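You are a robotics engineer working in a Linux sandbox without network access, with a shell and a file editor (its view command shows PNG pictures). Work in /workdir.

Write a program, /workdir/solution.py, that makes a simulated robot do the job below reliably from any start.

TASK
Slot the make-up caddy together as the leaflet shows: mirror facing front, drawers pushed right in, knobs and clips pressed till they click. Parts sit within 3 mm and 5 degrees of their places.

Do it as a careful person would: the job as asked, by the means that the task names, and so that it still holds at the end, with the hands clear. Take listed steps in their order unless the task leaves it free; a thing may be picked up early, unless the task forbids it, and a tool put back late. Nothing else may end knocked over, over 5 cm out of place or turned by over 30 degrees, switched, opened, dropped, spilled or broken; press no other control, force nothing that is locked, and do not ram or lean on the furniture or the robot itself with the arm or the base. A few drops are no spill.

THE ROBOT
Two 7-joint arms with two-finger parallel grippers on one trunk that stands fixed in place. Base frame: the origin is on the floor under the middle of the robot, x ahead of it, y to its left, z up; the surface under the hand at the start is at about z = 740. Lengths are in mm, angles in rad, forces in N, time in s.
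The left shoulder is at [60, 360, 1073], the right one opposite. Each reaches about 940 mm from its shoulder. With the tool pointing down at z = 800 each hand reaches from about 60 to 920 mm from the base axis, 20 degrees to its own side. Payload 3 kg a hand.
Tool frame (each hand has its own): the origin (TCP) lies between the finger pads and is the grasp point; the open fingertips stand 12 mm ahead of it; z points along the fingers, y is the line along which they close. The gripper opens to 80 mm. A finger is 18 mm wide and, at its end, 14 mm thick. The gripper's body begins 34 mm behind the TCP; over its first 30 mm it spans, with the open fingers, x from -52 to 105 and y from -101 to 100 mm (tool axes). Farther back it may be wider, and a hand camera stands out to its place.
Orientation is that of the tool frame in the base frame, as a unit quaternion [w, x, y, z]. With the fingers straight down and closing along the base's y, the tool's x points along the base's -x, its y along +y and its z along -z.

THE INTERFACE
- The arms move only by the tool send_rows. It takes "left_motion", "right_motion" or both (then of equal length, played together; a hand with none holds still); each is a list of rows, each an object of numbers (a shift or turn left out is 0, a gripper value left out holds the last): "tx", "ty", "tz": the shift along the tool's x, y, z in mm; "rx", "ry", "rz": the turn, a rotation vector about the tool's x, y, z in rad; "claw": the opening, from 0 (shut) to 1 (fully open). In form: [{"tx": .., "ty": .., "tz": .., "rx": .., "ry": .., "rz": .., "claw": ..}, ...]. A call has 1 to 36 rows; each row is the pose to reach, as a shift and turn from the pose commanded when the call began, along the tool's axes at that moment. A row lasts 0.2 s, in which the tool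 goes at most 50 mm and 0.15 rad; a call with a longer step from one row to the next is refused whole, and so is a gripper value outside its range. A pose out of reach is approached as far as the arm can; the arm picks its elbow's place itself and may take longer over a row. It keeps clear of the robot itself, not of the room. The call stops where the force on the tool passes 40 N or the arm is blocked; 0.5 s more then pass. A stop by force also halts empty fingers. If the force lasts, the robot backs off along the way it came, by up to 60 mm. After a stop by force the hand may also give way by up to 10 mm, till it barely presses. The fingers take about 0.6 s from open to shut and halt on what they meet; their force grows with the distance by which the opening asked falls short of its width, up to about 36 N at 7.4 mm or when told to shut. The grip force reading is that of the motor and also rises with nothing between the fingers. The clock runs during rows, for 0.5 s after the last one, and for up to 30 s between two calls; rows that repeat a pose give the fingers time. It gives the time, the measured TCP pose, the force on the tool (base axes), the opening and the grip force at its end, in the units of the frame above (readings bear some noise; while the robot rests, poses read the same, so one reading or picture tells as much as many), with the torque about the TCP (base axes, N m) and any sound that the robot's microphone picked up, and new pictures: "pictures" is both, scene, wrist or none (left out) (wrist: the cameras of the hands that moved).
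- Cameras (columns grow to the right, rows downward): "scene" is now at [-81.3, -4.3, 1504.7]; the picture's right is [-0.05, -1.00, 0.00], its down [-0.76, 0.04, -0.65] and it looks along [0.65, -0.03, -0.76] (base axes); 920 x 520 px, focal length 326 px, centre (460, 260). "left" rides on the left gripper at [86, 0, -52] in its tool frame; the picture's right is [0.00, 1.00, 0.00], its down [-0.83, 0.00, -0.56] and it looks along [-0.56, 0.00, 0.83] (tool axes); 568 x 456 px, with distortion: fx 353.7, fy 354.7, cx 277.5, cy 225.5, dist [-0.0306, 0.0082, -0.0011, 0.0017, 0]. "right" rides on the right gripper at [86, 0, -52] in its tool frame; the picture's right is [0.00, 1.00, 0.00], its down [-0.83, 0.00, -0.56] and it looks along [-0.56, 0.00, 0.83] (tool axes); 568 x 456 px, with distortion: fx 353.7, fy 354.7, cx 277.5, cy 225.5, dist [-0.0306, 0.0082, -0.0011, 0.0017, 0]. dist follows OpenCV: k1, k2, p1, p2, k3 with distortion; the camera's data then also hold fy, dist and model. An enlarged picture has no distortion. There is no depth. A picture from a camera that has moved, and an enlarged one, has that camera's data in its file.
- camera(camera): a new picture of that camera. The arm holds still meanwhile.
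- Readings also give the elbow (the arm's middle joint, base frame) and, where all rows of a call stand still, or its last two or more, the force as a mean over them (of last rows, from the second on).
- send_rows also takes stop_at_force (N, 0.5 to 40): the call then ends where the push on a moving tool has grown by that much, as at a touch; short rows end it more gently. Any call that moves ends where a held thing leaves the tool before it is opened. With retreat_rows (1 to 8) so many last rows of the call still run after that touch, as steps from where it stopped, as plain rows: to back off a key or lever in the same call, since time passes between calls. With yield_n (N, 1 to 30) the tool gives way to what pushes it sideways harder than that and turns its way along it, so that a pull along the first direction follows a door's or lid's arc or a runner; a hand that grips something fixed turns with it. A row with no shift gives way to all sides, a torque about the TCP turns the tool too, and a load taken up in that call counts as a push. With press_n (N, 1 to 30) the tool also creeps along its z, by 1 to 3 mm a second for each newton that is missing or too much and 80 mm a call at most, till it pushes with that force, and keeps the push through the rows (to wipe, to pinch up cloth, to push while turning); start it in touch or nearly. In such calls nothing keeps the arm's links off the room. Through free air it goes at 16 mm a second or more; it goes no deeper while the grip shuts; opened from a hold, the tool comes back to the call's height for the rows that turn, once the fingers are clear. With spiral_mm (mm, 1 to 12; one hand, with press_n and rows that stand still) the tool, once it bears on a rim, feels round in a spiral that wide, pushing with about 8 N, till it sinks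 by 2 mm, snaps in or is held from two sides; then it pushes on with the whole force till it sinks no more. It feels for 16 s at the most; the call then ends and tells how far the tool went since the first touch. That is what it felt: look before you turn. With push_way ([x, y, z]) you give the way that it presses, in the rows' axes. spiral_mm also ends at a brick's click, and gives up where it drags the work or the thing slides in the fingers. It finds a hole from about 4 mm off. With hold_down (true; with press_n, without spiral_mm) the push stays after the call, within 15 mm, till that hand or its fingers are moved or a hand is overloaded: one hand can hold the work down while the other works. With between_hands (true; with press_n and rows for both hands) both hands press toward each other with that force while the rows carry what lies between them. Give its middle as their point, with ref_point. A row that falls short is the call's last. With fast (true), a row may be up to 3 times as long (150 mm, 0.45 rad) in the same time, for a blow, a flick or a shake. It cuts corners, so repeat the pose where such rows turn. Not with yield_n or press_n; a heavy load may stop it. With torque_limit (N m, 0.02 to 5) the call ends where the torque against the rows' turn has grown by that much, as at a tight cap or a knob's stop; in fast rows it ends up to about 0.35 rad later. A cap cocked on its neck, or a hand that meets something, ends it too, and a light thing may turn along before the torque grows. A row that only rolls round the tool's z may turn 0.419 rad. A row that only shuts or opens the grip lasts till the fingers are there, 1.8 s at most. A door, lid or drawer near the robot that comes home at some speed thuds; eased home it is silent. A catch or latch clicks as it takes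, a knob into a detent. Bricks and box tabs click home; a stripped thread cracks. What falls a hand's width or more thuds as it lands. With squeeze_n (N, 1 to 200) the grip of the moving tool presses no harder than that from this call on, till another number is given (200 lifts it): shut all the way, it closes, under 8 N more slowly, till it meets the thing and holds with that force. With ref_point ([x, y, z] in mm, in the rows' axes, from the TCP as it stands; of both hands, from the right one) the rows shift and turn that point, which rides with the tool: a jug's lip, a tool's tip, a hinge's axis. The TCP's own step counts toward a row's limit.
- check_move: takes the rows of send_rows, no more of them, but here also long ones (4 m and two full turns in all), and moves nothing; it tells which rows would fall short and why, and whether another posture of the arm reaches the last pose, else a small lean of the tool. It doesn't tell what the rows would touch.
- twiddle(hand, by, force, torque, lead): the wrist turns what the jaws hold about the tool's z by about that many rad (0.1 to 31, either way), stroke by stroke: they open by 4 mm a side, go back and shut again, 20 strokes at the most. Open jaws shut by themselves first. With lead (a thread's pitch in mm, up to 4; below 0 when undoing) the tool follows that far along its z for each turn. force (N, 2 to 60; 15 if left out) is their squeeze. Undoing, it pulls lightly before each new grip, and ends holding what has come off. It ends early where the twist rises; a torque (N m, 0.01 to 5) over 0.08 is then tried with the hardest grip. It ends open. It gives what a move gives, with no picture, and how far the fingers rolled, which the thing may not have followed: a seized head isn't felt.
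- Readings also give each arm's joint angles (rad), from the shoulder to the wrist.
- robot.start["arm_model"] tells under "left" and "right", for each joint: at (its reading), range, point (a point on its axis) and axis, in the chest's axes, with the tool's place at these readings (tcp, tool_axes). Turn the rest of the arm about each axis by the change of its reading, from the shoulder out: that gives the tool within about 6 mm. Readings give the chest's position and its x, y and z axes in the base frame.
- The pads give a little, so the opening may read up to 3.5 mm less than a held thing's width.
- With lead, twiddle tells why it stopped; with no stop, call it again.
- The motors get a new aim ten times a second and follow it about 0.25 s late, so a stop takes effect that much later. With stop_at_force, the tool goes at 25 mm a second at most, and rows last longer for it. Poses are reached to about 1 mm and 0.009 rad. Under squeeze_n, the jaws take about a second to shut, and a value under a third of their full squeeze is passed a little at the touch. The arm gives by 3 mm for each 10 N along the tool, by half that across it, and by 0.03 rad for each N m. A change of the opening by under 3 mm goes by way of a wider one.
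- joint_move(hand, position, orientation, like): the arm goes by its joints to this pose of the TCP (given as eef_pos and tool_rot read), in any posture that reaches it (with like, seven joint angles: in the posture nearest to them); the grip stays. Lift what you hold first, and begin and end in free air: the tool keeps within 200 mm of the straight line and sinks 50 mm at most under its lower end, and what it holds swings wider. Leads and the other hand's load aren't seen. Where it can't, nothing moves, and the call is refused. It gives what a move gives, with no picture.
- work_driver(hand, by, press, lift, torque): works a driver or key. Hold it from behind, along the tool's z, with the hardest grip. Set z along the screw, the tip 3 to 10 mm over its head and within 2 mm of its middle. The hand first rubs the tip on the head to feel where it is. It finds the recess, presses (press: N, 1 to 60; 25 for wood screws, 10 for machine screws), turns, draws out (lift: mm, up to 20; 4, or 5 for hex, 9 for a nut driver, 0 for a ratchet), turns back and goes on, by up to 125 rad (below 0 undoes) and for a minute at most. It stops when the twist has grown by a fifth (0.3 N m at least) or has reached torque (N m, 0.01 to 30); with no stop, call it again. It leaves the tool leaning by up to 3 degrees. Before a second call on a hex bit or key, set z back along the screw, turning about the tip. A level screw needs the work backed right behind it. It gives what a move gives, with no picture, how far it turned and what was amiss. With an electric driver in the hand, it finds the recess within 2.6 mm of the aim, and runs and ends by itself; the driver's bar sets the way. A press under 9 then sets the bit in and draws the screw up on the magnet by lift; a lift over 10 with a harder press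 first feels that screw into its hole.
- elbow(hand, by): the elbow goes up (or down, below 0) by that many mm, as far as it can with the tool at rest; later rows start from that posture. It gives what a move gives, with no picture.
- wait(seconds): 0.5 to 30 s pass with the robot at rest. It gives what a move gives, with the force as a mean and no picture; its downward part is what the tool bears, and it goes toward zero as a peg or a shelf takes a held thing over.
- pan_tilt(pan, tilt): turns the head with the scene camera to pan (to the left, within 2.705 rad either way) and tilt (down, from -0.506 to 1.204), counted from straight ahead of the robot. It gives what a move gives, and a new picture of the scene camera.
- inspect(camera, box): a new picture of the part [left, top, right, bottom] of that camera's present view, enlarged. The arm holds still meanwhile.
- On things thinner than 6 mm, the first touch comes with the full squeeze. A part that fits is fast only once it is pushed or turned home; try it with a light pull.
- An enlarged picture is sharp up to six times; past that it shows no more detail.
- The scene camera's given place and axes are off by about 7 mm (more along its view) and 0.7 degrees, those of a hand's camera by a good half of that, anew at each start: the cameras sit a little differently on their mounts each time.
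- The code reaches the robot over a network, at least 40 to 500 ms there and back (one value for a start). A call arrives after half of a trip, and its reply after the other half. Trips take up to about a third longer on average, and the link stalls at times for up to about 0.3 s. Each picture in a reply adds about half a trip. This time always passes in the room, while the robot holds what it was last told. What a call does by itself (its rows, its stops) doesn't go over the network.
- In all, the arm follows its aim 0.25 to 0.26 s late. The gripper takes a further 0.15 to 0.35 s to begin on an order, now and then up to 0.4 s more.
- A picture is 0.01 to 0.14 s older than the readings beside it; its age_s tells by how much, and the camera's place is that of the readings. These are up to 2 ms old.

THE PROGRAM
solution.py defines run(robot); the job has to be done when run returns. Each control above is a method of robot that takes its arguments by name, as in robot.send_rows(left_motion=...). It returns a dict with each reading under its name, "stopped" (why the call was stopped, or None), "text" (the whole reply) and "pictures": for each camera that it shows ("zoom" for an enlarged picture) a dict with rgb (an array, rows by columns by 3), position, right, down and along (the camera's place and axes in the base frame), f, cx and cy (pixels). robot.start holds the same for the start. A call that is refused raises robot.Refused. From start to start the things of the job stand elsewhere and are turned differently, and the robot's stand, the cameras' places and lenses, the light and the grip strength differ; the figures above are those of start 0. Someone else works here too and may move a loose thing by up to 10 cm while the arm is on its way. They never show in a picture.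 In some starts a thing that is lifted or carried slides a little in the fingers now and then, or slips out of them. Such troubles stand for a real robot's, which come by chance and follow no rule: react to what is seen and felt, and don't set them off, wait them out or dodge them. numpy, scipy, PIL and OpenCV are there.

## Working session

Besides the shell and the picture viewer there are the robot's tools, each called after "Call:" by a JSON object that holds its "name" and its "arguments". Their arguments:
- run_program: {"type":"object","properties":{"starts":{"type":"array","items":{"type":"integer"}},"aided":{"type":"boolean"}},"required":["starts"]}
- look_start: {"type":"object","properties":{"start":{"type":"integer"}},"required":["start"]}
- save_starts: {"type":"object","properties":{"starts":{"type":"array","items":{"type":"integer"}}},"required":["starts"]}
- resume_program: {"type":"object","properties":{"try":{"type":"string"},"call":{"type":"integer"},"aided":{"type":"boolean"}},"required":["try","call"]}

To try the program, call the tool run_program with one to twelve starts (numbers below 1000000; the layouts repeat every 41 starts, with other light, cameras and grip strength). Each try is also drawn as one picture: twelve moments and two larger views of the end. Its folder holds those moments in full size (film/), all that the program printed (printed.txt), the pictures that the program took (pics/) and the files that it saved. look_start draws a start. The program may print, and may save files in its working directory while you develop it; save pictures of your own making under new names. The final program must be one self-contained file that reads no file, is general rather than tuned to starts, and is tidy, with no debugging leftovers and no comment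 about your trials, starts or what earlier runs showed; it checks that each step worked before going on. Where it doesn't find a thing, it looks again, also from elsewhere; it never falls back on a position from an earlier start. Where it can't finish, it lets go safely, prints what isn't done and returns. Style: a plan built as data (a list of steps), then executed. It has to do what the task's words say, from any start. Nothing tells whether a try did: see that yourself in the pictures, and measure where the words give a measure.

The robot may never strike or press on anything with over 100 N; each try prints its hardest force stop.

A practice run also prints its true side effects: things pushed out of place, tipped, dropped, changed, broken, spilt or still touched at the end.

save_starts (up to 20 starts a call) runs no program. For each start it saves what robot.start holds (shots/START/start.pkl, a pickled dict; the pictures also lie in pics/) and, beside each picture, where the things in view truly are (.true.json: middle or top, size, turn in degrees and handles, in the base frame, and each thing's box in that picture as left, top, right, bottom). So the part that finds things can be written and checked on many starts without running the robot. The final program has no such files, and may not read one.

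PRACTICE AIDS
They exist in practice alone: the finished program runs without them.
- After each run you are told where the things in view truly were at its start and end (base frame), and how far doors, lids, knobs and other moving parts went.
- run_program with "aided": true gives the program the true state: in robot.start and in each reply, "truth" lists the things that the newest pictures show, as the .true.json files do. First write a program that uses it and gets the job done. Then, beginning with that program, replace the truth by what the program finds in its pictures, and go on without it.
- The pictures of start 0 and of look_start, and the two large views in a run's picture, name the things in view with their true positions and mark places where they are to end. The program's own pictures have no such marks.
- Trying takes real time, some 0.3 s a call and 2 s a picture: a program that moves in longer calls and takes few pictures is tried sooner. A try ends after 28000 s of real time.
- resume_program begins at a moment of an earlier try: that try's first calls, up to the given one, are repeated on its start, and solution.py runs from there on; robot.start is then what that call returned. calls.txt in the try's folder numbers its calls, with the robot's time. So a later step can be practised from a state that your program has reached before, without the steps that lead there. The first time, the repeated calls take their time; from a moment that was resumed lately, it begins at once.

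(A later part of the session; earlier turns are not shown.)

```bash
cd /workdir && cat src/70_take.py src/90_plan.py
```

```text
# ---------------------------------------------------------------------- taking a part

SMALL = 50          # the size that knobs and clips stay under
AWKWARD = -7        # a grasp of less merit is worth the trouble of moving the thing first
FINGER_MARGIN, HAND_MARGIN = 3, 15      # kept between the fingers of the two hands, and between their other parts


@dataclass
class Grasp:
    pose: np.ndarray        # of the tool, in the part's frame
    width: float
    opening: float          # of the fingers as they come and go
    cost: float
    turn: float             # about the part's z; the part is the same when turned by that
    lean: float             # how far a board tips in its rack as the fingers shut
    leeway: float = 2.      # how far off the width may be

    def seat(self, part):
        """The part's pose as this grasp takes it."""
        foot = part.shape.low[2] + 8
        return part.pose @ frame(z=foot, rx=self.lean) @ frame(z=-foot, rz=self.turn)


def grips(spots, tilts, width=5., yaw=0., back=0., spare=12., turns=(0,), leans=(0,), cost=0.):
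    """Grasps from above at the spots, closing along the part's y turned by yaw, tilted about that line and drawn
    back along the fingers. Earlier spots and tilts are preferred."""
    return [Grasp(backed(frame(*spot, ry=tilt, rz=yaw) @ frame(ry=180, rz=spin), back),
                  width, width + spare + 2.5 * abs(lean), cost + .15 * (i + j) + .3 * abs(lean), turn, lean)
            for (i, spot), (j, tilt), spin, turn, lean
            in itertools.product(enumerate(spots), enumerate(tilts), (0, 180), turns, leans)]


def touches(spots, tilts, yaw=0.):
    """Like grips, but with the shut fingers' tips on the spots."""
    return grips(spots, tilts, width=0, yaw=yaw, back=TIP, spare=0)


def best_grasp(bench, hand, part, grasps, later, along=()):
    """The merit of the grasp that leaves most room and suits the arm best, and that grasp.
    It has to suit the part's later poses too; along are the bodies that move along to there."""
    if not grasps:
        return -np.inf, None
    taking = np.array([[backed(g.seat(part) @ g.pose, d) for d in (70, 25, 0)] for g in grasps])
    using = np.array([[pose @ g.pose for pose in later] + [backed(later[-1] @ g.pose, d) for d in (30, 70)] for g in grasps])
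    poses = np.concatenate([taking, using], 1)
    legs = [poses] if np.allclose(later[0], part.pose) else [taking, using]
    joints, awkward = (np.concatenate(results, 1) for results in zip(*map(hand.arm.follow, legs)))
    bounds = -np.array([g.cost for g in grasps]) - .8 * awkward.max(1)
    holder = hand.other.bodies() if part.parent is hand.other else []
    stages = (slice(0, 3), bench.obstacles(hand, [part]) + holder), (slice(3, None), bench.obstacles(hand, [part, *along]))
    best = -np.inf, None
    for k in np.argsort(-bounds):
        if bounds[k] <= best[0]:
            break
        room = 5
        for stage, obstacles in stages:
            if room > .7:
                room = min(room, *hand.clearance(poses[k, stage], joints[k, stage], obstacles, 5, grasps[k].opening))
        if room > .7:
            best = max(best, (bounds[k] - (5 - room) ** 2 / 3, grasps[k]), key=lambda rated: rated[0])
    return best


def recheck(bench, part, views):
    """Fits a part that is about to be gripped to new pictures, and tells whether it is still there."""
    if part.parent in bench.hands:
        guess = Guess([part], in_hand_spread(part) + [.5, .5, .5, .2, .2, .2], part.parent.pose)
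    elif part.parent:
        fit([Guess(bench.riders(part.parent), (2, 2, .7, .1, .1, .3))], views, bench.scene)
        part.parent.pose = levelled(part.parent.pose, part.parent.pose[2, 3])
        guess = Guess([part], (1, .6, .4, 1, .3, .4), part.pose)
    else:
        guess = Guess([part], (3, 3, .3, .1, .1, 3))
    return fit([guess], views, bench.scene) > .5


def in_hand_spread(part):
    """How a part may be off between the pads, along the tool's axes."""
    return np.array([1, .3, 1, .4, .5, .4] if part.shape.size < SMALL else [2, .3, 2, .4, 2, .4])


def square_up(hand):
    """Takes the load to lie flat between the pads."""
    off = untwist(hand.load.local @ hand.grasp.pose) * [1, 0, 1, 0, 1, 0]
    hand.load.local = twist(off) @ inv(hand.grasp.pose)


def close_on(hand, part, grasp):
    """Takes the open fingers in and shuts them. Tells whether they hold the part; if not, they are drawn back."""
    goal = grasp.seat(part) @ grasp.pose
    hand.spread(grasp.opening)
    hand.line(backed(goal, 22), pace=12)
    if hand.line(goal, pace=4, stop_at_force=6):
        hand.trim(goal, 1.4)
    else:
        hand.line(backed(hand.pose, .7), pace=2)
    shut = gap(hand.pose, goal)[0] < 3.5 and (hand.spread(0) or hand.spread(0))
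    if shut and abs(hand.opening + .5 - grasp.width) < grasp.leeway:
        part.parent, part.local, part.clicked = hand, inv(hand.pose) @ grasp.seat(part), False
        hand.load, hand.working_on, hand.grasp = part, part, grasp
        square_up(hand)
        return True
    hand.spread(grasp.opening)
    hand.line(backed(goal, 60), pace=8)
    return False


def grip(bench, hand, part, grasps, later, along=()):
    """Grips the part in a way that also suits its later poses."""
    for attempt in range(6):
        grasp = best_grasp(bench, hand, part, grasps, later, along)[1]
        if not grasp:
            raise Trouble(f'there is no room to grip the {part.name}')
        before = part.middle
        try:
            bench.travel(hand, backed(grasp.seat(part) @ grasp.pose, 70))
        except NoWay:
            grasps = [other for other in grasps if other is not grasp]
            continue
        hand.spread(max(grasp.opening, 50))
        cameras = [hand] + [hand.other] * (part.parent is hand.other)
        if not recheck(bench, part, [camera.picture(padded(part.points, 15)) for camera in cameras]):
            if part.parent is hand.other:
                break
            bench.locate([part], part.middle)
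        elif np.linalg.norm(part.middle - before) < 6:
            if close_on(hand, part, grasp):
                return
            grasps = [replace(g, cost=g.cost + 3 * np.allclose(g.pose[:3, 3], grasp.pose[:3, 3])) for g in grasps]
            if attempt and not part.parent:
                bench.locate([part], part.middle)
    raise Trouble(f'the {part.name} could not be gripped')


def way_out(bench, hand):
    """The direction in which the load gets clear: upward, unless something is in the way there. Also tells if it is."""
    obstacles, part = bench.obstacles(hand), hand.load

    def jammed(points):
        return np.any([body.shape.nearness(place(inv(body.pose), points), 1) < -1.2 for body in obstacles], 0)

    ways = unit([part.pose[:3, 2] if hand.grasp.lean else (0, 0, 1)]
                + [(x, y, z) for z in (1, 0) for x in (-1, 0, 1) for y in (-1, 0, 1) if x or y])
    points = part.points[~jammed(part.points)]
    jams = [jammed((points + way * np.arange(5, 45, 5)[:, None, None]).reshape(-1, 3)).mean() for way in ways]
    best = np.argmin(jams + .004 * (np.arange(len(ways)) > 0))
    return ways[best], best > 0


def take(bench, hand, part, grasps, later):
    """Grips the part and lifts it clear."""
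    holder = part.parent
    grip(bench, hand, part, grasps, later)
    for _ in range(5):
        way, sideways = way_out(bench, hand)
        if not hand.line(shifted(hand.aimed, 28 * way), pace=4, stop_at_force=12):
            hand.ease()
            let_go(hand, holder)
            raise Trouble(f'the {part.name} is stuck')
        if not sideways:
            return


def let_go(hand, onto):
    """Leaves the load to a body or to the table, and draws the hand back."""
    part, hand.load = hand.load, None
    part.ride_on(onto)
    hand.spread(hand.grasp.opening)
    hand.line(backed(hand.aimed, 25), pace=5)
    hand.line(backed(hand.aimed, 45))


# ---------------------------------------------------------------------- the plan

LEFT, RIGHT = ('left',), ('right',)
SIDES = {'right': 1, 'left': -1}
POST_WALLS, SIDE_WALLS = ('right post wall', 'left post wall'), ('right side wall', 'left side wall')
POST_GRASPS = grips([(20, 0, 150)], (0, 10, -10))
TILTS, LEANS = (0, 15, -15, 30, -30, 45, -45), (0, 3, -3)


def post_wall_job(side):
    return Job(f'{side} post wall', LEFT, frame(48.5 * SIDES[side], rz=90), POST_GRASPS,
               [(0, 0, 110), (0, 0, 12)], pushes=touches([(20, 0, 160.5)], (0,), yaw=90))


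def side_wall_job(side):
    return Job(f'{side} side wall', LEFT, frame(113.5 * SIDES[side], rz=90),
               grips([(38, 0, 75), (47, 0, 75)], (30, 20)),
               [(0, 0, 110), (0, 0, 12)], pushes=touches([(40, 0, 84)], (30, 20)))


def back_board_job():
    return Job('back board', RIGHT, frame(y=47),
               grips([(x, 0, 82) for x in (0, 12, -12, 70, -70)], TILTS, turns=(0, 180), leans=LEANS)
               + grips([(x, 0, 86.5) for x in (0, 70, -70)], (0,), turns=(0, 180), leans=LEANS, cost=3.5),
               [(0, 0, 180), (0, 0, 93)], mates=POST_WALLS + SIDE_WALLS, force=12,
               pushes=touches([(12, 0, 84), (-12, 0, 84)], (0,)))


def pocket_front_job(side):
    out = SIDES[side]
    return Job(f'{side} pocket front', LEFT, frame(87.5 * out, -46, rz=90 - 90 * out), grips([(10.5, 0, 48)], (0,)),
               [(3 * out, 0, 110), (3 * out, 0, 55)], [(.3 * out, 0, 55), (0, 0, 4.5)],
               pushes=touches([(11, 0, 44)], (0,)))


def divider_job(side):
    out = SIDES[side]
    return Job(f'{side} divider', LEFT, frame(87.5 * out, rz=90 - 90 * out), grips([(1.5, 0, 64)], (20,)),
               [(3 * out, 0, 175), (3 * out, 0, 73)], [(.3 * out, 0, 73), (0, 0, 0)],
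               pushes=touches([(0, 0, 64)], (20,)))


def shelf_job():
    return Job('shelf', RIGHT, frame(0, -3.3, 44),
               grips([(-20.5, -34.75, z) for z in (8, 13.5)], (3,), 25.5, turns=(0, 180)), [(0, -42, 78, 0, 20)],
               [(0, -42, 24, 0, 20), (0, -42, 20), (0, -42, .7), (0, -36, .7)], POST_WALLS, (0, 1, 0), 8,
               touches([(0, -47.5, 2.5)], (-60, -50), yaw=90))


def window_board_job():
    return Job('window board', RIGHT, frame(0, -7, 89), grips([(0, -39.9, z) for z in (9, 13.5)], (0, 10, -10), 21.75),
               [(0, 0, 100, 0, 20), (0, 0, 31, 0, 20), (0, 0, 28), (0, 0, 11)], mates=POST_WALLS,
               pushes=touches([(0, -39.9, 5)], (0,)))


def drawer_job(which, floor, headroom):
    lift = headroom / 2
    return Job(f'{which} drawer', RIGHT, frame(0, -5.5, floor),
               grips([(x, -27, 33) for x in (43.25, -43.25)], (-30, -20, -38), 3.5, yaw=90),
               [(0, -125, 30), (0, -114, lift)], [(0, -42, lift)], POST_WALLS, (0, 1, 0), 8,
               touches([(x, -50, 24) for x in (0, 27, -27)], (-50, -40, -60), yaw=90))


def knob_job(which, floor):
    level = floor + 18.5
    return Job(f'{which} knob', RIGHT, frame(0, -55.5, level, rx=90),
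               KNOB_GRASPS,
               [(0, -40, 0), (0, -14, 0)], mates=(f'{which} drawer',), way=(0, 1, 0), force=20,
               backstop=touches([(0, 2.5, level)], (50, 40, 60), yaw=90), clicks=True)


def mirror_job():
    return Job('mirror', LEFT, frame(0, 20, 112),
               grips([(0, 0, 73)], TILTS, 6, leans=LEANS) + grips([(0, 0, 77.5)], TILTS, 6, leans=LEANS, cost=3.5),
               [(0, 0, 70), (0, 0, 28)], mates=POST_WALLS, force=5, pushes=touches([(0, 0, 74)], (0,)))


def clip_job(side):
    return Job(f'{side} clip', RIGHT + LEFT, frame(48.5 * SIDES[side], 20, 151.8, rz=90),
               CLIP_GRASPS,
               [(0, 0, 50), (0, 0, 16)], mates=(f'{side} post wall',), force=20,
               pushes=touches([(0, -4 * SIDES[side], 12.5)], (0,), yaw=90), clicks=True)


def cup_job():
    return Job('cup', LEFT, frame(-81, 23.5), grips([(-7, 0, 100.5)], (-25, -35, -17), 38, turns=(0, 180)),
               [(-5, 0, 180), (-3.5, .5, 97)], [(-3.5, .5, 55), (0, 0, 20), (0, 0, 0)], force=5, play=(2, 1, 0))


PLAN = [
    ('find the parts', survey),
    ('right post wall', mount, post_wall_job('right')),
    ('clear the site', clear_site, False),
    ('turn the base to the hands', turn_caddy, 'right post wall', POST_GRASPS),
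    ('left post wall', mount, post_wall_job('left')),
    ('clear round the caddy', clear_site, True),
    ('right side wall', mount, side_wall_job('right')),
    ('left side wall', mount, side_wall_job('left')),
    ('back board', mount, back_board_job()),
    ('right pocket front', mount, pocket_front_job('right')),
    ('left pocket front', mount, pocket_front_job('left')),
    ('right divider', mount, divider_job('right')),
    ('left divider', mount, divider_job('left')),
    ('clear round the caddy again', clear_site, True),
    ('shelf', mount, shelf_job()),
    ('window board', mount, window_board_job()),
    ('lower drawer', mount, drawer_job('lower', 0, 1.8)),
    ('upper drawer', mount, drawer_job('upper', 49, 3)),
    ('lower knob', mount, knob_job('lower', 0)),
    ('upper knob', mount, knob_job('upper', 49)),
    ('mirror', mount, mirror_job()),
    ('right clip', mount, clip_job('right')),
    ('left clip', mount, clip_job('left')),
    ('cup', mount, cup_job()),
    ('look it over', look_over),
]
JOBS = [step[2] for step in PLAN if step[1] is mount]
PATIENCE = 14       # troubles that one step may run into


def back_off(bench, hand):
    """Draws a hand back from whatever it is at, if there is room behind it, and brings its elbow up."""
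    poses = np.array([hand.pose, backed(hand.pose, 30)])
    (joints,), (awkward,) = hand.arm.follow(poses[None], hand.joints[None])
    here, there = hand.clearance(poses, joints, bench.obstacles(hand), 10)
    if there > here - 2 and np.isfinite(awkward[1]):
        hand.line(poses[1], pace=5, stop_at_force=8)
    if abs(hand.joints[2]) > .7:
        hand.call('elbow', hand=hand.name, by=100)


def regroup(bench, label):
    """Gets the hands clear after a trouble, and looks where the caddy and any lost things are."""
    for hand in bench.hands:
        if not bench.parked(hand):
            back_off(bench, hand)
    for hand in bench.hands:
        bench.park(hand)
    if label == PLAN[0][0]:
        return
    base = bench['base']
    view = base.known and bench.look_with_either(base.points, distances=(320,))
    if not view or track(bench.riders(base), ON_TABLE, (6, 6, 1, 1, 1, 6), [view], bench.scene) < .5:
        bench.locate([base], (base.pose if base.known else base.last_seen)[:3, 3])
    for body in bench.things.values():
        if body.local is None:
            bench.locate([body], body.last_seen[:3, 3])
            if body.name != label:
                adopt(bench, bench.jobs[body.name], 2)
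            for other in loose_things(bench):
                if other is not body and np.linalg.norm(other.middle - body.middle) < body.shape.size / 2 + 80:
                    view = bench.look_with_either(other.points)
                    if view and not recheck(bench, other, [view]):
                        bench.locate([other], other.middle)
    for hand in bench.hands:
        if hand.load and hand.load.name != label:
            lay_down(bench, hand)


def persist(bench, label, action, *arguments):
    """Carries out one step of the plan, starting it anew after a trouble. Tells whether it is done."""
    patience = PATIENCE
    while patience > 0:
        try:
            if patience < PATIENCE:
                regroup(bench, label)
            action(bench, *arguments)
            return True
        except Exception as trouble:
            print(f'{label}: {trouble}.')
            patience -= 5 if isinstance(trouble, Lasting) else 1
    return False


def lower(_, hand):
    """Leaves the load on whatever is under it."""
    hand.line(raised(hand.pose, TABLE_LEVEL - hand.pose[2, 3]), pace=4, stop_at_force=4)
    let_go(hand, None)


def withdraw(bench):
    """Lays down whatever a hand still holds, and takes the hands out of the way."""
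    for hand, step in itertools.product(bench.hands, (lay_down, lower, Bench.park)):
        try:
            if hand.load or step is Bench.park:
                step(bench, hand)
        except Exception as trouble:
            print(f'{hand.name} hand: {trouble}.')


def run(robot):
    bench = Bench(robot, JOBS)
    for index, step in enumerate(PLAN):
        if not persist(bench, *step):
            print('Not done: ' + '; '.join(label for label, *_ in PLAN[index:]) + '.')
            break
    else:
        print('The caddy is assembled.')
    withdraw(bench)
```

```bash
cd /workdir && cat dev/wrap.py && cat dev/lev.py | head -60 && cat dev/t21.py | head -40 && ls runs | tail -40 && du -sh runs
```

```text
# ===== development wrapper =====
import os, pickle, time, traceback, copy, base64, zlib, sys
np.set_printoptions(precision=2, suppress=True, linewidth=170)
class Dev:
    n = 0; calls = 0; clock = 0.; truth = {}; f = None; quiet = 0; bench = None; t0 = time.time(); keep = True; gave_up = 0
def log(*a):
    if Dev.f is None: Dev.f = open('log.txt', 'w')
    print(*a, file=Dev.f, flush=True)
def say(*a): log(*a); print(*a)
def overlay(view, bodies, scene):
    im = np.clip(view.rgb[..., ::-1] * 1.2, 0, 255).astype(np.uint8); k = 1.5
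    im = cv2.resize(im, None, fx=k, fy=k, interpolation=cv2.INTER_CUBIC)
    P, D = view.edges_of(bodies, scene) if bodies else ([], [])
    if len(P):
        px, d, n = view.across(P, D); off, cl = view.nearest_edge(px, n, 1.5)
        ok = (cl > .3) & (abs(off) < 2.5 * np.hypot(.4, .15 * view.focal / d))
        for p, o in zip(px, ok): cv2.circle(im, tuple(np.int32(((p + .5) * k - .5) * 16)), 14, (0, 255, 0) if o else (0, 0, 255), -1, cv2.LINE_AA, 4)
    return np.ascontiguousarray(im[::-1, ::-1]) if view.pose[2, 1] > 0 else im
SHAPES = {id(v): k for k, v in list(globals().items()) if isinstance(v, Shape)}
SHAPES.update({id(r[1]): f'RACKS[{i}][1]' for i, r in enumerate(RACKS)})
def pack(b): return (b.name, SHAPES.get(id(b.shape)) or ((b.shape.solids[0].centres, b.shape.solids[0].radii) if isinstance(b.shape.solids[0], Balls) else None), b.pose)
def packview(v): return dict(png=cv2.imencode('.webp', v.rgb, [cv2.IMWRITE_WEBP_QUALITY, 97])[1], f=v.focal, c=v.centre, pose=v.pose, screens=[pack(b) for b in v.screens], cast=v.cast)
_init = View.__init__
def _vinit(self, picture, pose, screens=(), cast=(0, 0)): _init(self, picture, pose, screens, cast); self.cast = cast
View.__init__ = _vinit
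_fit, _seek = fit, seek
def fit(guesses, views, scene):
    Dev.n += 1; tag = f'f{Dev.n:03d}'
    pickle.dump(dict(views=[packview(v) for v in views], scene=[pack(b) for b in scene], guesses=[([pack(b) for b in g.bodies], g.spread, g.anchor) for g in guesses]), open(tag + '.pkl', 'wb'))
    t = time.time(); r = _fit(guesses, views, scene)
    log(f'  {tag} {time.time() - t:.1f}s', *[f'| {g.bodies[0].name} {g.step} sup {g.support:.2f} n {g.seen}' for g in guesses])
    ims = [overlay(v, sum((g.bodies for g in guesses), []), scene) for v in views]
    cv2.imwrite(tag + '.jpg', np.hstack([cv2.resize(i, (i.shape[1] * 684 // i.shape[0], 684)) for i in ims]), [1, 88])
    return r
_track = track
def track(bodies, spread, widening, views, scene, anchor=None):
    global fit
    Dev.n += 1; tag = f'f{Dev.n:03d}'; P0 = bodies[0].pose; M0 = bodies[0].middle
    pickle.dump(dict(views=[packview(v) for v in views], scene=[pack(b) for b in scene], guesses=[([pack(b) for b in bodies], spread, anchor)]), open(tag + '.pkl', 'wb'))
    t = time.time(); logged, fit = fit, _fit
    try: r = _track(bodies, spread, widening, views, scene, anchor)
    finally: fit = logged
    A = frame(*M0) if anchor is None else anchor
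    log(f'  {tag} {time.time() - t:.1f}s track {bodies[0].name} {untwist(inv(A) @ bodies[0].pose @ inv(P0) @ A)} sup {r:.2f}')
    ims = [overlay(v, bodies, scene) for v in views]
    cv2.imwrite(tag + '.jpg', np.hstack([cv2.resize(i, (i.shape[1] * 684 // i.shape[0], 684)) for i in ims]), [1, 88])
    return r
def seek(group, views, others, spot, radius, inside, hint=None):
    Dev.n += 1; tag = f'f{Dev.n:03d}'
    pickle.dump(dict(views=[packview(v) for v in views], scene=[pack(b) for b in others], find=(group[0].name, SHAPES[id(group[0].shape)]), riders=[(b.name, SHAPES[id(b.shape)], b.local) for b in group[1:]], spot=spot, radius=radius, hint=hint, racks=Dev.bench.racks), open(tag + '.pkl', 'wb'))
    t = time.time(); q, pose = _seek(group, views, others, spot, radius, inside, hint)
    log(f'  {tag} {time.time() - t:.1f}s seek {group[0].name} views {len(views)} r {radius:.0f} q {q:.2f}', None if pose is None else untwist(pose))
    b = [] if pose is None else [Body('x', group[0].shape, pose)]
    ims = [overlay(v, b, b + others) for v in views]
    cv2.imwrite(tag + '.jpg', np.hstack([cv2.resize(i, (i.shape[1] * 684 // i.shape[0], 684)) for i in ims]), [1, 88])
    return q, pose
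_mc = mark_contrast
def mark_contrast(view, body, scene):
    r = _mc(view, body, scene)
    if r is not None: log(f'  mark {body.name} {r:.2f}', untwist(body.pose))
    return r
_meeting = meeting
def meeting(bench, giver, grasps, later):
    t = time.time(); Dev.quiet += 1
    try: r = _meeting(bench, giver, grasps, later)
    finally: Dev.quiet -= 1
    log(f'  meeting {time.time() - t:.1f}s {len(grasps)} grasps', r and (untwist(r[0]), untwist(r[1].pose))); return r
def logged(name, quiet=False):
    f = globals()[name]
    def g(*a, **k):
        t = time.time(); log(f'  > {name}', *[getattr(x, 'name', None) or getattr(x, 'part', '') for x in a[1:] if not isinstance(x, np.ndarray)]); r = f(*a, **k); log(f'  < {name} {time.time() - t:.0f}s', getattr(r, 'name', r)); return r
    globals()[name] = g
for _n in ('hand_over', 'pick_up', 'set_aside', 'lay_down', 'shift_home', 'push_home', 'make_room', 'drag', 'free_up'): logged(_n)
_regroup = regroup
def regroup(bench, label):
    log('  > regroup')
    try: _regroup(bench, label)
    except Exception as e: log('TROUBLE in regroup', e if isinstance(e, Trouble) else traceback.format_exc()); raise
    log('  < regroup')
class Tap:
    def __init__(s, robot): s._r = robot; s.start = robot.start; s.Refused = robot.Refused
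    def __getattr__(s, name):
        def call(**kw):
            try: r = getattr(s._r, name)(**kw); Dev.calls += 1
            except s.Refused as e: log('REFUSED', name, kw.get('hand'), np.array(kw.get('position', 0)), np.array(kw.get('like', 0)), str(e)[:200]); raise
            tr = r.get('truth'); tr = tr.get('things') if isinstance(tr, dict) else tr
            if tr: Dev.truth = tr
            if 'clock' in r: Dev.clock = r['clock']
            h = kw.get('hand') or ('left' if 'left_motion' in kw else 'right' if 'right_motion' in kw else None)
            if h:
                rows = kw.get(h + '_motion') or [{}]; opt = {k: v for k, v in kw.items() if not k.endswith('_motion') and k not in ('hand', 'position', 'orientation', 'like')}
                last = np.array([rows[-1].get(k, 0) for k in ('tx', 'ty', 'tz')])
                extra = [l for l in r['text'].split('\n') if (':' not in l[:22] or 'ound' in l) and 'joints allow' not in l and l != r['stopped']] + [f'{k}={v}' for k, v in r.items() if not k.startswith(('left', 'right', 'chest', 'head')) and not k.startswith('stop') and k not in ('clock', 'text', 'pictures', 'truth')]
                log(f'#{Dev.calls} {Dev.clock:.1f} {h[0]} {name[:5]} n{len(rows)} {last.round(1)}', rows[-1].get('claw', ''), opt or '', '->', np.array(r[h + '_eef_pos']), 'F', np.array(r[h + '_wrist_force']), 'T', np.array(r[h + '_torque']), 'w', r[h + '_grip_width'], ('STOP ' + r['stopped'].replace('the force on the tool changed by as much as was asked', 'force').split('; the commanded')[0]) if r['stopped'] else '', ' '.join(extra)[:300])
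            return r
        return call
_line, _jump = Hand.line, Hand.jump
def watch(h, q, q0):
    b = Dev.bench; dev = abs(q - h.joints).max()
    wall = h.clearance(h.pose[None], h.joints[None], b.surroundings[1:2], 60)[0] if b.surroundings else 99
    if dev > Dev.dev or wall < 8: log(f'   posture {h.name[0]} dev {dev:.2f} wall {wall:.0f} from', q0, 'want', q, 'got', h.joints)
def line(h, *poses, **k):
    if due(h):
        _line(h, h.aimed @ twist(untwist(inv(h.aimed) @ poses[0]) * Dev.dice.random())); drop(h)
    q0, p0 = h.joints, h.pose; r = _line(h, *poses, **k)
    q = h.arm.follow(np.array([[p0, *between(p0, h.pose, 25)]]), q0[None])[0][0, -1]; watch(h, q, q0); return r
def jump(h, pose, q):
    if due(h):
        q = h.joints + (q - h.joints) * Dev.dice.random(); _jump(h, h.arm.forward(q[None])[0][0], q); drop(h)
    q0 = h.joints
    try: _jump(h, pose, q)
    finally: watch(h, q, q0)
Hand.line, Hand.jump, Dev.dev = line, jump, .2
_binit = Bench.__init__
def _bench(self, robot, jobs): _binit(self, robot, jobs); Dev.bench = self
Bench.__init__ = _bench
_ls = least_squares
def least_squares(*a, **k):
    r = _ls(*a, **k); log('  ls', r.x, 'rms', np.std(r.fun[:-18]) * .4); return r
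def state_of(b):
    par = lambda p: None if p is None else p.name
    return dict(things=[(n, SHAPES[id(t.shape)], t.local, par(t.parent)) for n, t in b.things.items()], racks=b.racks, calls=Dev.calls,
                cams={c.name: (c.mount, c.cast, c.focal, c.centre, c.size) for c in (b.left.camera, b.right.camera, b.head)},
                loads={h.name: h.load and h.load.name for h in (b.left, b.right)}, arms={h.name: h.arm.__dict__ for h in (b.left, b.right)})
def restore(b, st):
    hands = {'left': b.left, 'right': b.right}
    b.things = {n: Body(n, eval(s), l) for n, s, l, p in st['things']}
    for n, s, l, p in st['things']: b[n].parent = hands.get(p) or b.things.get(p); b[n].seated = b[n].clicked = p == 'base'
    set_racks(b, st['racks'])
    b.head = Camera.__new__(Camera); b.head.name, b.head.robot = 'scene', b.robot
    for c in (b.left.camera, b.right.camera, b.head): c.mount, c.cast, c.focal, c.centre, c.size = st['cams'][c.name]
    for n, h in hands.items(): h.load = b.things.get(st['loads'][n])
    Dev.calls = st['calls']
_rate = best_grasp
def best_grasp(bench, hand, part, *a):
    t = time.time(); m, g = _rate(bench, hand, part, *a)
    if not Dev.quiet and sys._getframe(1).f_code.co_name != 'moves': log(f'  grasp {time.time() - t:.1f}s {m:.1f}', hand.name, part.name, g and f'{g.pose[:3, 3]} z {g.pose[:3, 2]} x {g.pose[:3, 0]} turn {g.turn} lean {g.lean}')
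    return m, g
_mis = misplacement
def misplacement(bench, part, views):
    H = bench.jobs[part.name].home; r = _mis(bench, part, views); log('  PLACED', part.name, untwist(frame(*-H[:3, 3]) @ part.local @ inv(H) @ frame(*H[:3, 3])), np.array(r)); return r
_sight = sight
def sight(bench, hand, job, views):
    r = _sight(bench, hand, job, views); log('  sight: mates off', untwist(inv(bench['base'].pose) @ r)[:3], 'in hand', untwist(hand.load.local @ hand.grasp.pose)); return r
DROPS = {}      # part name -> number of the carrying move in which the fingers open
NDROPS = 0; DROPPABLE = ()
def plan_drops(start):
    dice = Dev.dice = np.random.default_rng(int(abs(sum(start['left_eef_pos']) * 1000 + sum(start['right_eef_pos']) * 77)) + NDROPS)
    for name in dice.choice(DROPPABLE, NDROPS, replace=False) if NDROPS else (): DROPS[str(name)] = int(dice.integers(1, 6))
    if DROPS: say('drops planned', DROPS)
def due(h):
    if h.load and h.load.name in DROPS and Dev.label == h.load.name and Dev.carrying:
        DROPS[h.load.name] -= 1
        return DROPS[h.load.name] <= 0
def drop(h):
    part = h.load; DROPS.pop(part.name); say('DEV DROP', part.name, 'from', part.middle.round())
    h.spread(FULL_OPENING); h.call('wait', seconds=1); h.load = None; part.lose()
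    raise Trouble('dev drop')
_set_in, _post = set_in, post_observer
def set_in(bench, hand, job):
    Dev.carrying = True
    try: return _set_in(bench, hand, job)
    finally: Dev.carrying = False
def post_observer(bench, hand, *a):
    if hand.load and hand.load.name in DROPS: drop(hand)
    return _post(bench, hand, *a)
Dev.carrying, Dev.label = False, None
KEEP_GOING = True
_persist = persist
def persist(bench, label, action, *a):
    ok = _persist(bench, label, action, *a)
    if not ok and KEEP_GOING and label != 'find the parts':
        say('GAVE UP', label); Dev.gave_up += 1
        for b in bench.things.values():
            if b.local is None: b.local = frame(2000, 0, 0)
        withdraw(bench)
        return Dev.gave_up < 3 and 'wall' not in label and 'turn' not in label
    return ok
RESUME = None; STOP = None; HOOK = None
_run = run
def run(robot):
    if RESUME:
        st = pickle.loads(zlib.decompress(base64.b64decode(RESUME))); start = dict(robot.start)
        start.update(arm_model=st['arm_model'], pictures={h: dict(position=[0, 0, 0], along=[0, 0, 1], down=[0, 1, 0], f=1, cx=0, cy=0, rgb=np.zeros((2, 2, 3))) for h in ('left', 'right')})
        if 'left_eef_pos' not in start: start.update({k: v for k, v in robot.wait(seconds=.5).items() if k != 'pictures'})
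        tap = Tap(robot); tap.start = start
    else: tap = Tap(robot)
    plan_drops(tap.start)
    def wrapped(k, label, action):
        def go(bench, *a):
            if RESUME and k == FIRST and not bench.things: restore(bench, st)
            if k and not os.path.exists(f'state{k:02d}.pkl'):
                pickle.dump(dict(state_of(bench), k=k, arm_model=tap.start['arm_model']), open(f'state{k:02d}.pkl', 'wb'))
            Dev.label = label; log(f'== step {k} {label} calls {Dev.calls} clock {Dev.clock:.0f} real {time.time() - Dev.t0:.0f}')
            try: return action(bench, *a)
            except Exception as e:
                log('TROUBLE', e if isinstance(e, Trouble) else traceback.format_exc())
                raise
        return go
    PLAN[:] = [(s[0], wrapped(k, s[0], s[1]), *s[2:]) for k, s in enumerate(PLAN)][FIRST if RESUME else 0:STOP]
    if HOOK: PLAN.append(('hook', wrapped(STOP or 99, 'hook', HOOK)))
    try: _run(tap)
    except Exception: say(traceback.format_exc())
    log(f'end clock {Dev.clock:.0f} real {time.time() - Dev.t0:.0f} calls {Dev.calls} rss {__import__("resource").getrusage(0).ru_maxrss // 1024} cpu {time.process_time():.0f}')
    b = Dev.bench
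    for t in b.scene: log(t.name, getattr(t.parent, 'name', None), untwist(t.local))
exec(open('/workdir/dev/lib.py').read())
def unpack(t):
    n,s,p=t
    if s is None: return Body(n,Shape(None,[dict(SURROUNDINGS)[n]],step=0),p) if n in dict(SURROUNDINGS) else None
    return Body(n, eval(s) if isinstance(s,str) else Shape(None,[Balls(*s)],step=0), p)
def unview(d):
    return View(dict(rgb=cv2.imdecode(d['png'],1),f=d['f'],cx=d['c'][0],cy=d['c'][1]),d['pose'],[b for b in map(unpack,d['screens']) if b],d['cast'])
def loadfit(f):
    d=load(f); return [unview(v) for v in d['views']],{b.name:b for b in map(unpack,d['scene'])},d
if __name__=='__main__':
  import collections
  res=collections.defaultdict(list)
  for f in sorted(glob.glob('runs/017_start*/f0[4-9]?.pkl')):
    d=load(f)
    if 'guesses' not in d or len(d['views'])<2 or len(d['guesses'])<2: continue
    views,sc,d=loadfit(f); base=sc['base']
    grp=[sc[b[0]] for b in d['guesses'][1][0]]
    for v in views:
        g=Guess([base],(.7,.7,.7,.05,.05,.2)); P0=base.pose
        refine([g],[v],list(sc.values())); B=base.pose; M=B@inv(P0); base.pose=P0
        if g.seen<120: continue
        for b in grp:
            if 'post' not in b.name: continue
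            L=inv(P0)@b.pose; L2=L.copy(); L2[2,3]=0
            w=Body('w',b.shape,B@L2)
            pts,dirs=v.edges_of([w],[x for x in sc.values() if x is not b]+[w])
            if not len(pts): continue
            px,dep,n=v.across(pts,dirs); off,cl=v.nearest_edge(px,n,4)
            gz=((v.project(pts+[0,0,1])[0]-px)*n).sum(1)
            loc=place(inv(w.pose),pts)
            ok=(abs(dirs[:,2])<.05)&(cl>.5)&(abs(gz)>.6*v.focal/dep)
            for z,o in zip(loc[ok,2],(off/gz)[ok]): res[round(z,1)].append(o)
  for z in sorted(res): print(z,len(res[z]),np.percentile(res[z],[25,50,75]))
exec(open('/workdir/dev/lib.py').read())
import re
S=load('/workdir/dev/clipset.pkl')
N0=len(S)
for f in sorted(glob.glob('/workdir/runs/03[01]*/clipshots.pkl')):
    for o in load(f): S.append(dict(o,step=-1,run=f.split('/')[3]))
for lg in sorted(glob.glob('/workdir/runs/031*/log.txt')):
    d=lg[:-8]; step=0
    for l in open(lg):
        if l.startswith('== step 1'): step=-1
        m=re.match(r'  (f\d+) .*seek (\w+ clip) views 3 r 27 q ([\d.]+) \[(.*)\]',l)
        if m and float(m.group(3))>.45: S.append(dict(run=d.split('/')[-1],step=step,pose=twist(np.array(m.group(4).split(),float)),views=load(f'{d}/{m.group(1)}.pkl')['views']))
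def mk(v): return View(dict(rgb=cv2.imdecode(v['png'],1),f=v['f'],cx=v['c'][0],cy=v['c'][1]),v['pose'],(),v['cast'])
items=[]
for n,o in enumerate(S):
    for j,v in enumerate(o['views']):
        V=mk(v)
        for w,pose in enumerate((o['pose'],o['pose']@CLIP.flip)):
            b=Body('c',CLIP,pose); c=mark_contrast(V,b,[b])
            if c is not None:
                im=rectify(V,pose,(-15,15),(-7.5,7.5),s=4,grid=0,gain=1.3)
                u,vv=np.meshgrid(np.arange(-15,15.01,.125),np.arange(-7.5,7.51,.125))
                rect=cv2.remap(V.image,V.project(place(pose,np.stack([u,vv,0*u],-1)))[0].astype('f'),None,cv2.INTER_LINEAR)
                items.append(dict(n=n,j=j,w=w,c=c,im=im,rect=rect.astype('f2'),step=o['step'],eye=unit(place(inv(pose),V.pose[:3,3]))))
pickle.dump(items,open('/workdir/dev/clipitems.pkl','wb'))
print(len(items))
order=[k for k in range(len(items)) if items[k]['step']<0 and items[k]['n']>=N0+24]
ims=[]
for k in order:
    it=items[k]; im=np.vstack([np.zeros((14,120,3),np.uint8),it['im']]); cv2.putText(im,f"{k} {it['c']:.2f} {-it['eye'][2]:.2f}",(1,11),0,.4,(255,255,255),1); ims.append(im)
while len(ims)%12: ims.append(0*im)
cv2.imwrite('/workdir/pics/sheet.png',np.vstack([np.hstack(ims[k:k+12]) for k in range(0,len(ims),12)]))
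023_start9
024_start10
024_start11
024_start12
024_start13
024_start3
024_start4
024_start5
024_start7
024_start8
024_start9
025_start9
026_start9
027_start14
027_start15
027_start16
027_start17
027_start18
027_start19
027_start20
027_start21
027_start22
027_start23
028_start24
028_start25
028_start26
028_start27
028_start28
028_start29
029_start12
029_start26
029_start3
029_start8
030_start12
030_start26
030_start3
030_start8
031_start12
031_start26
031_start3
5.6G	runs
```

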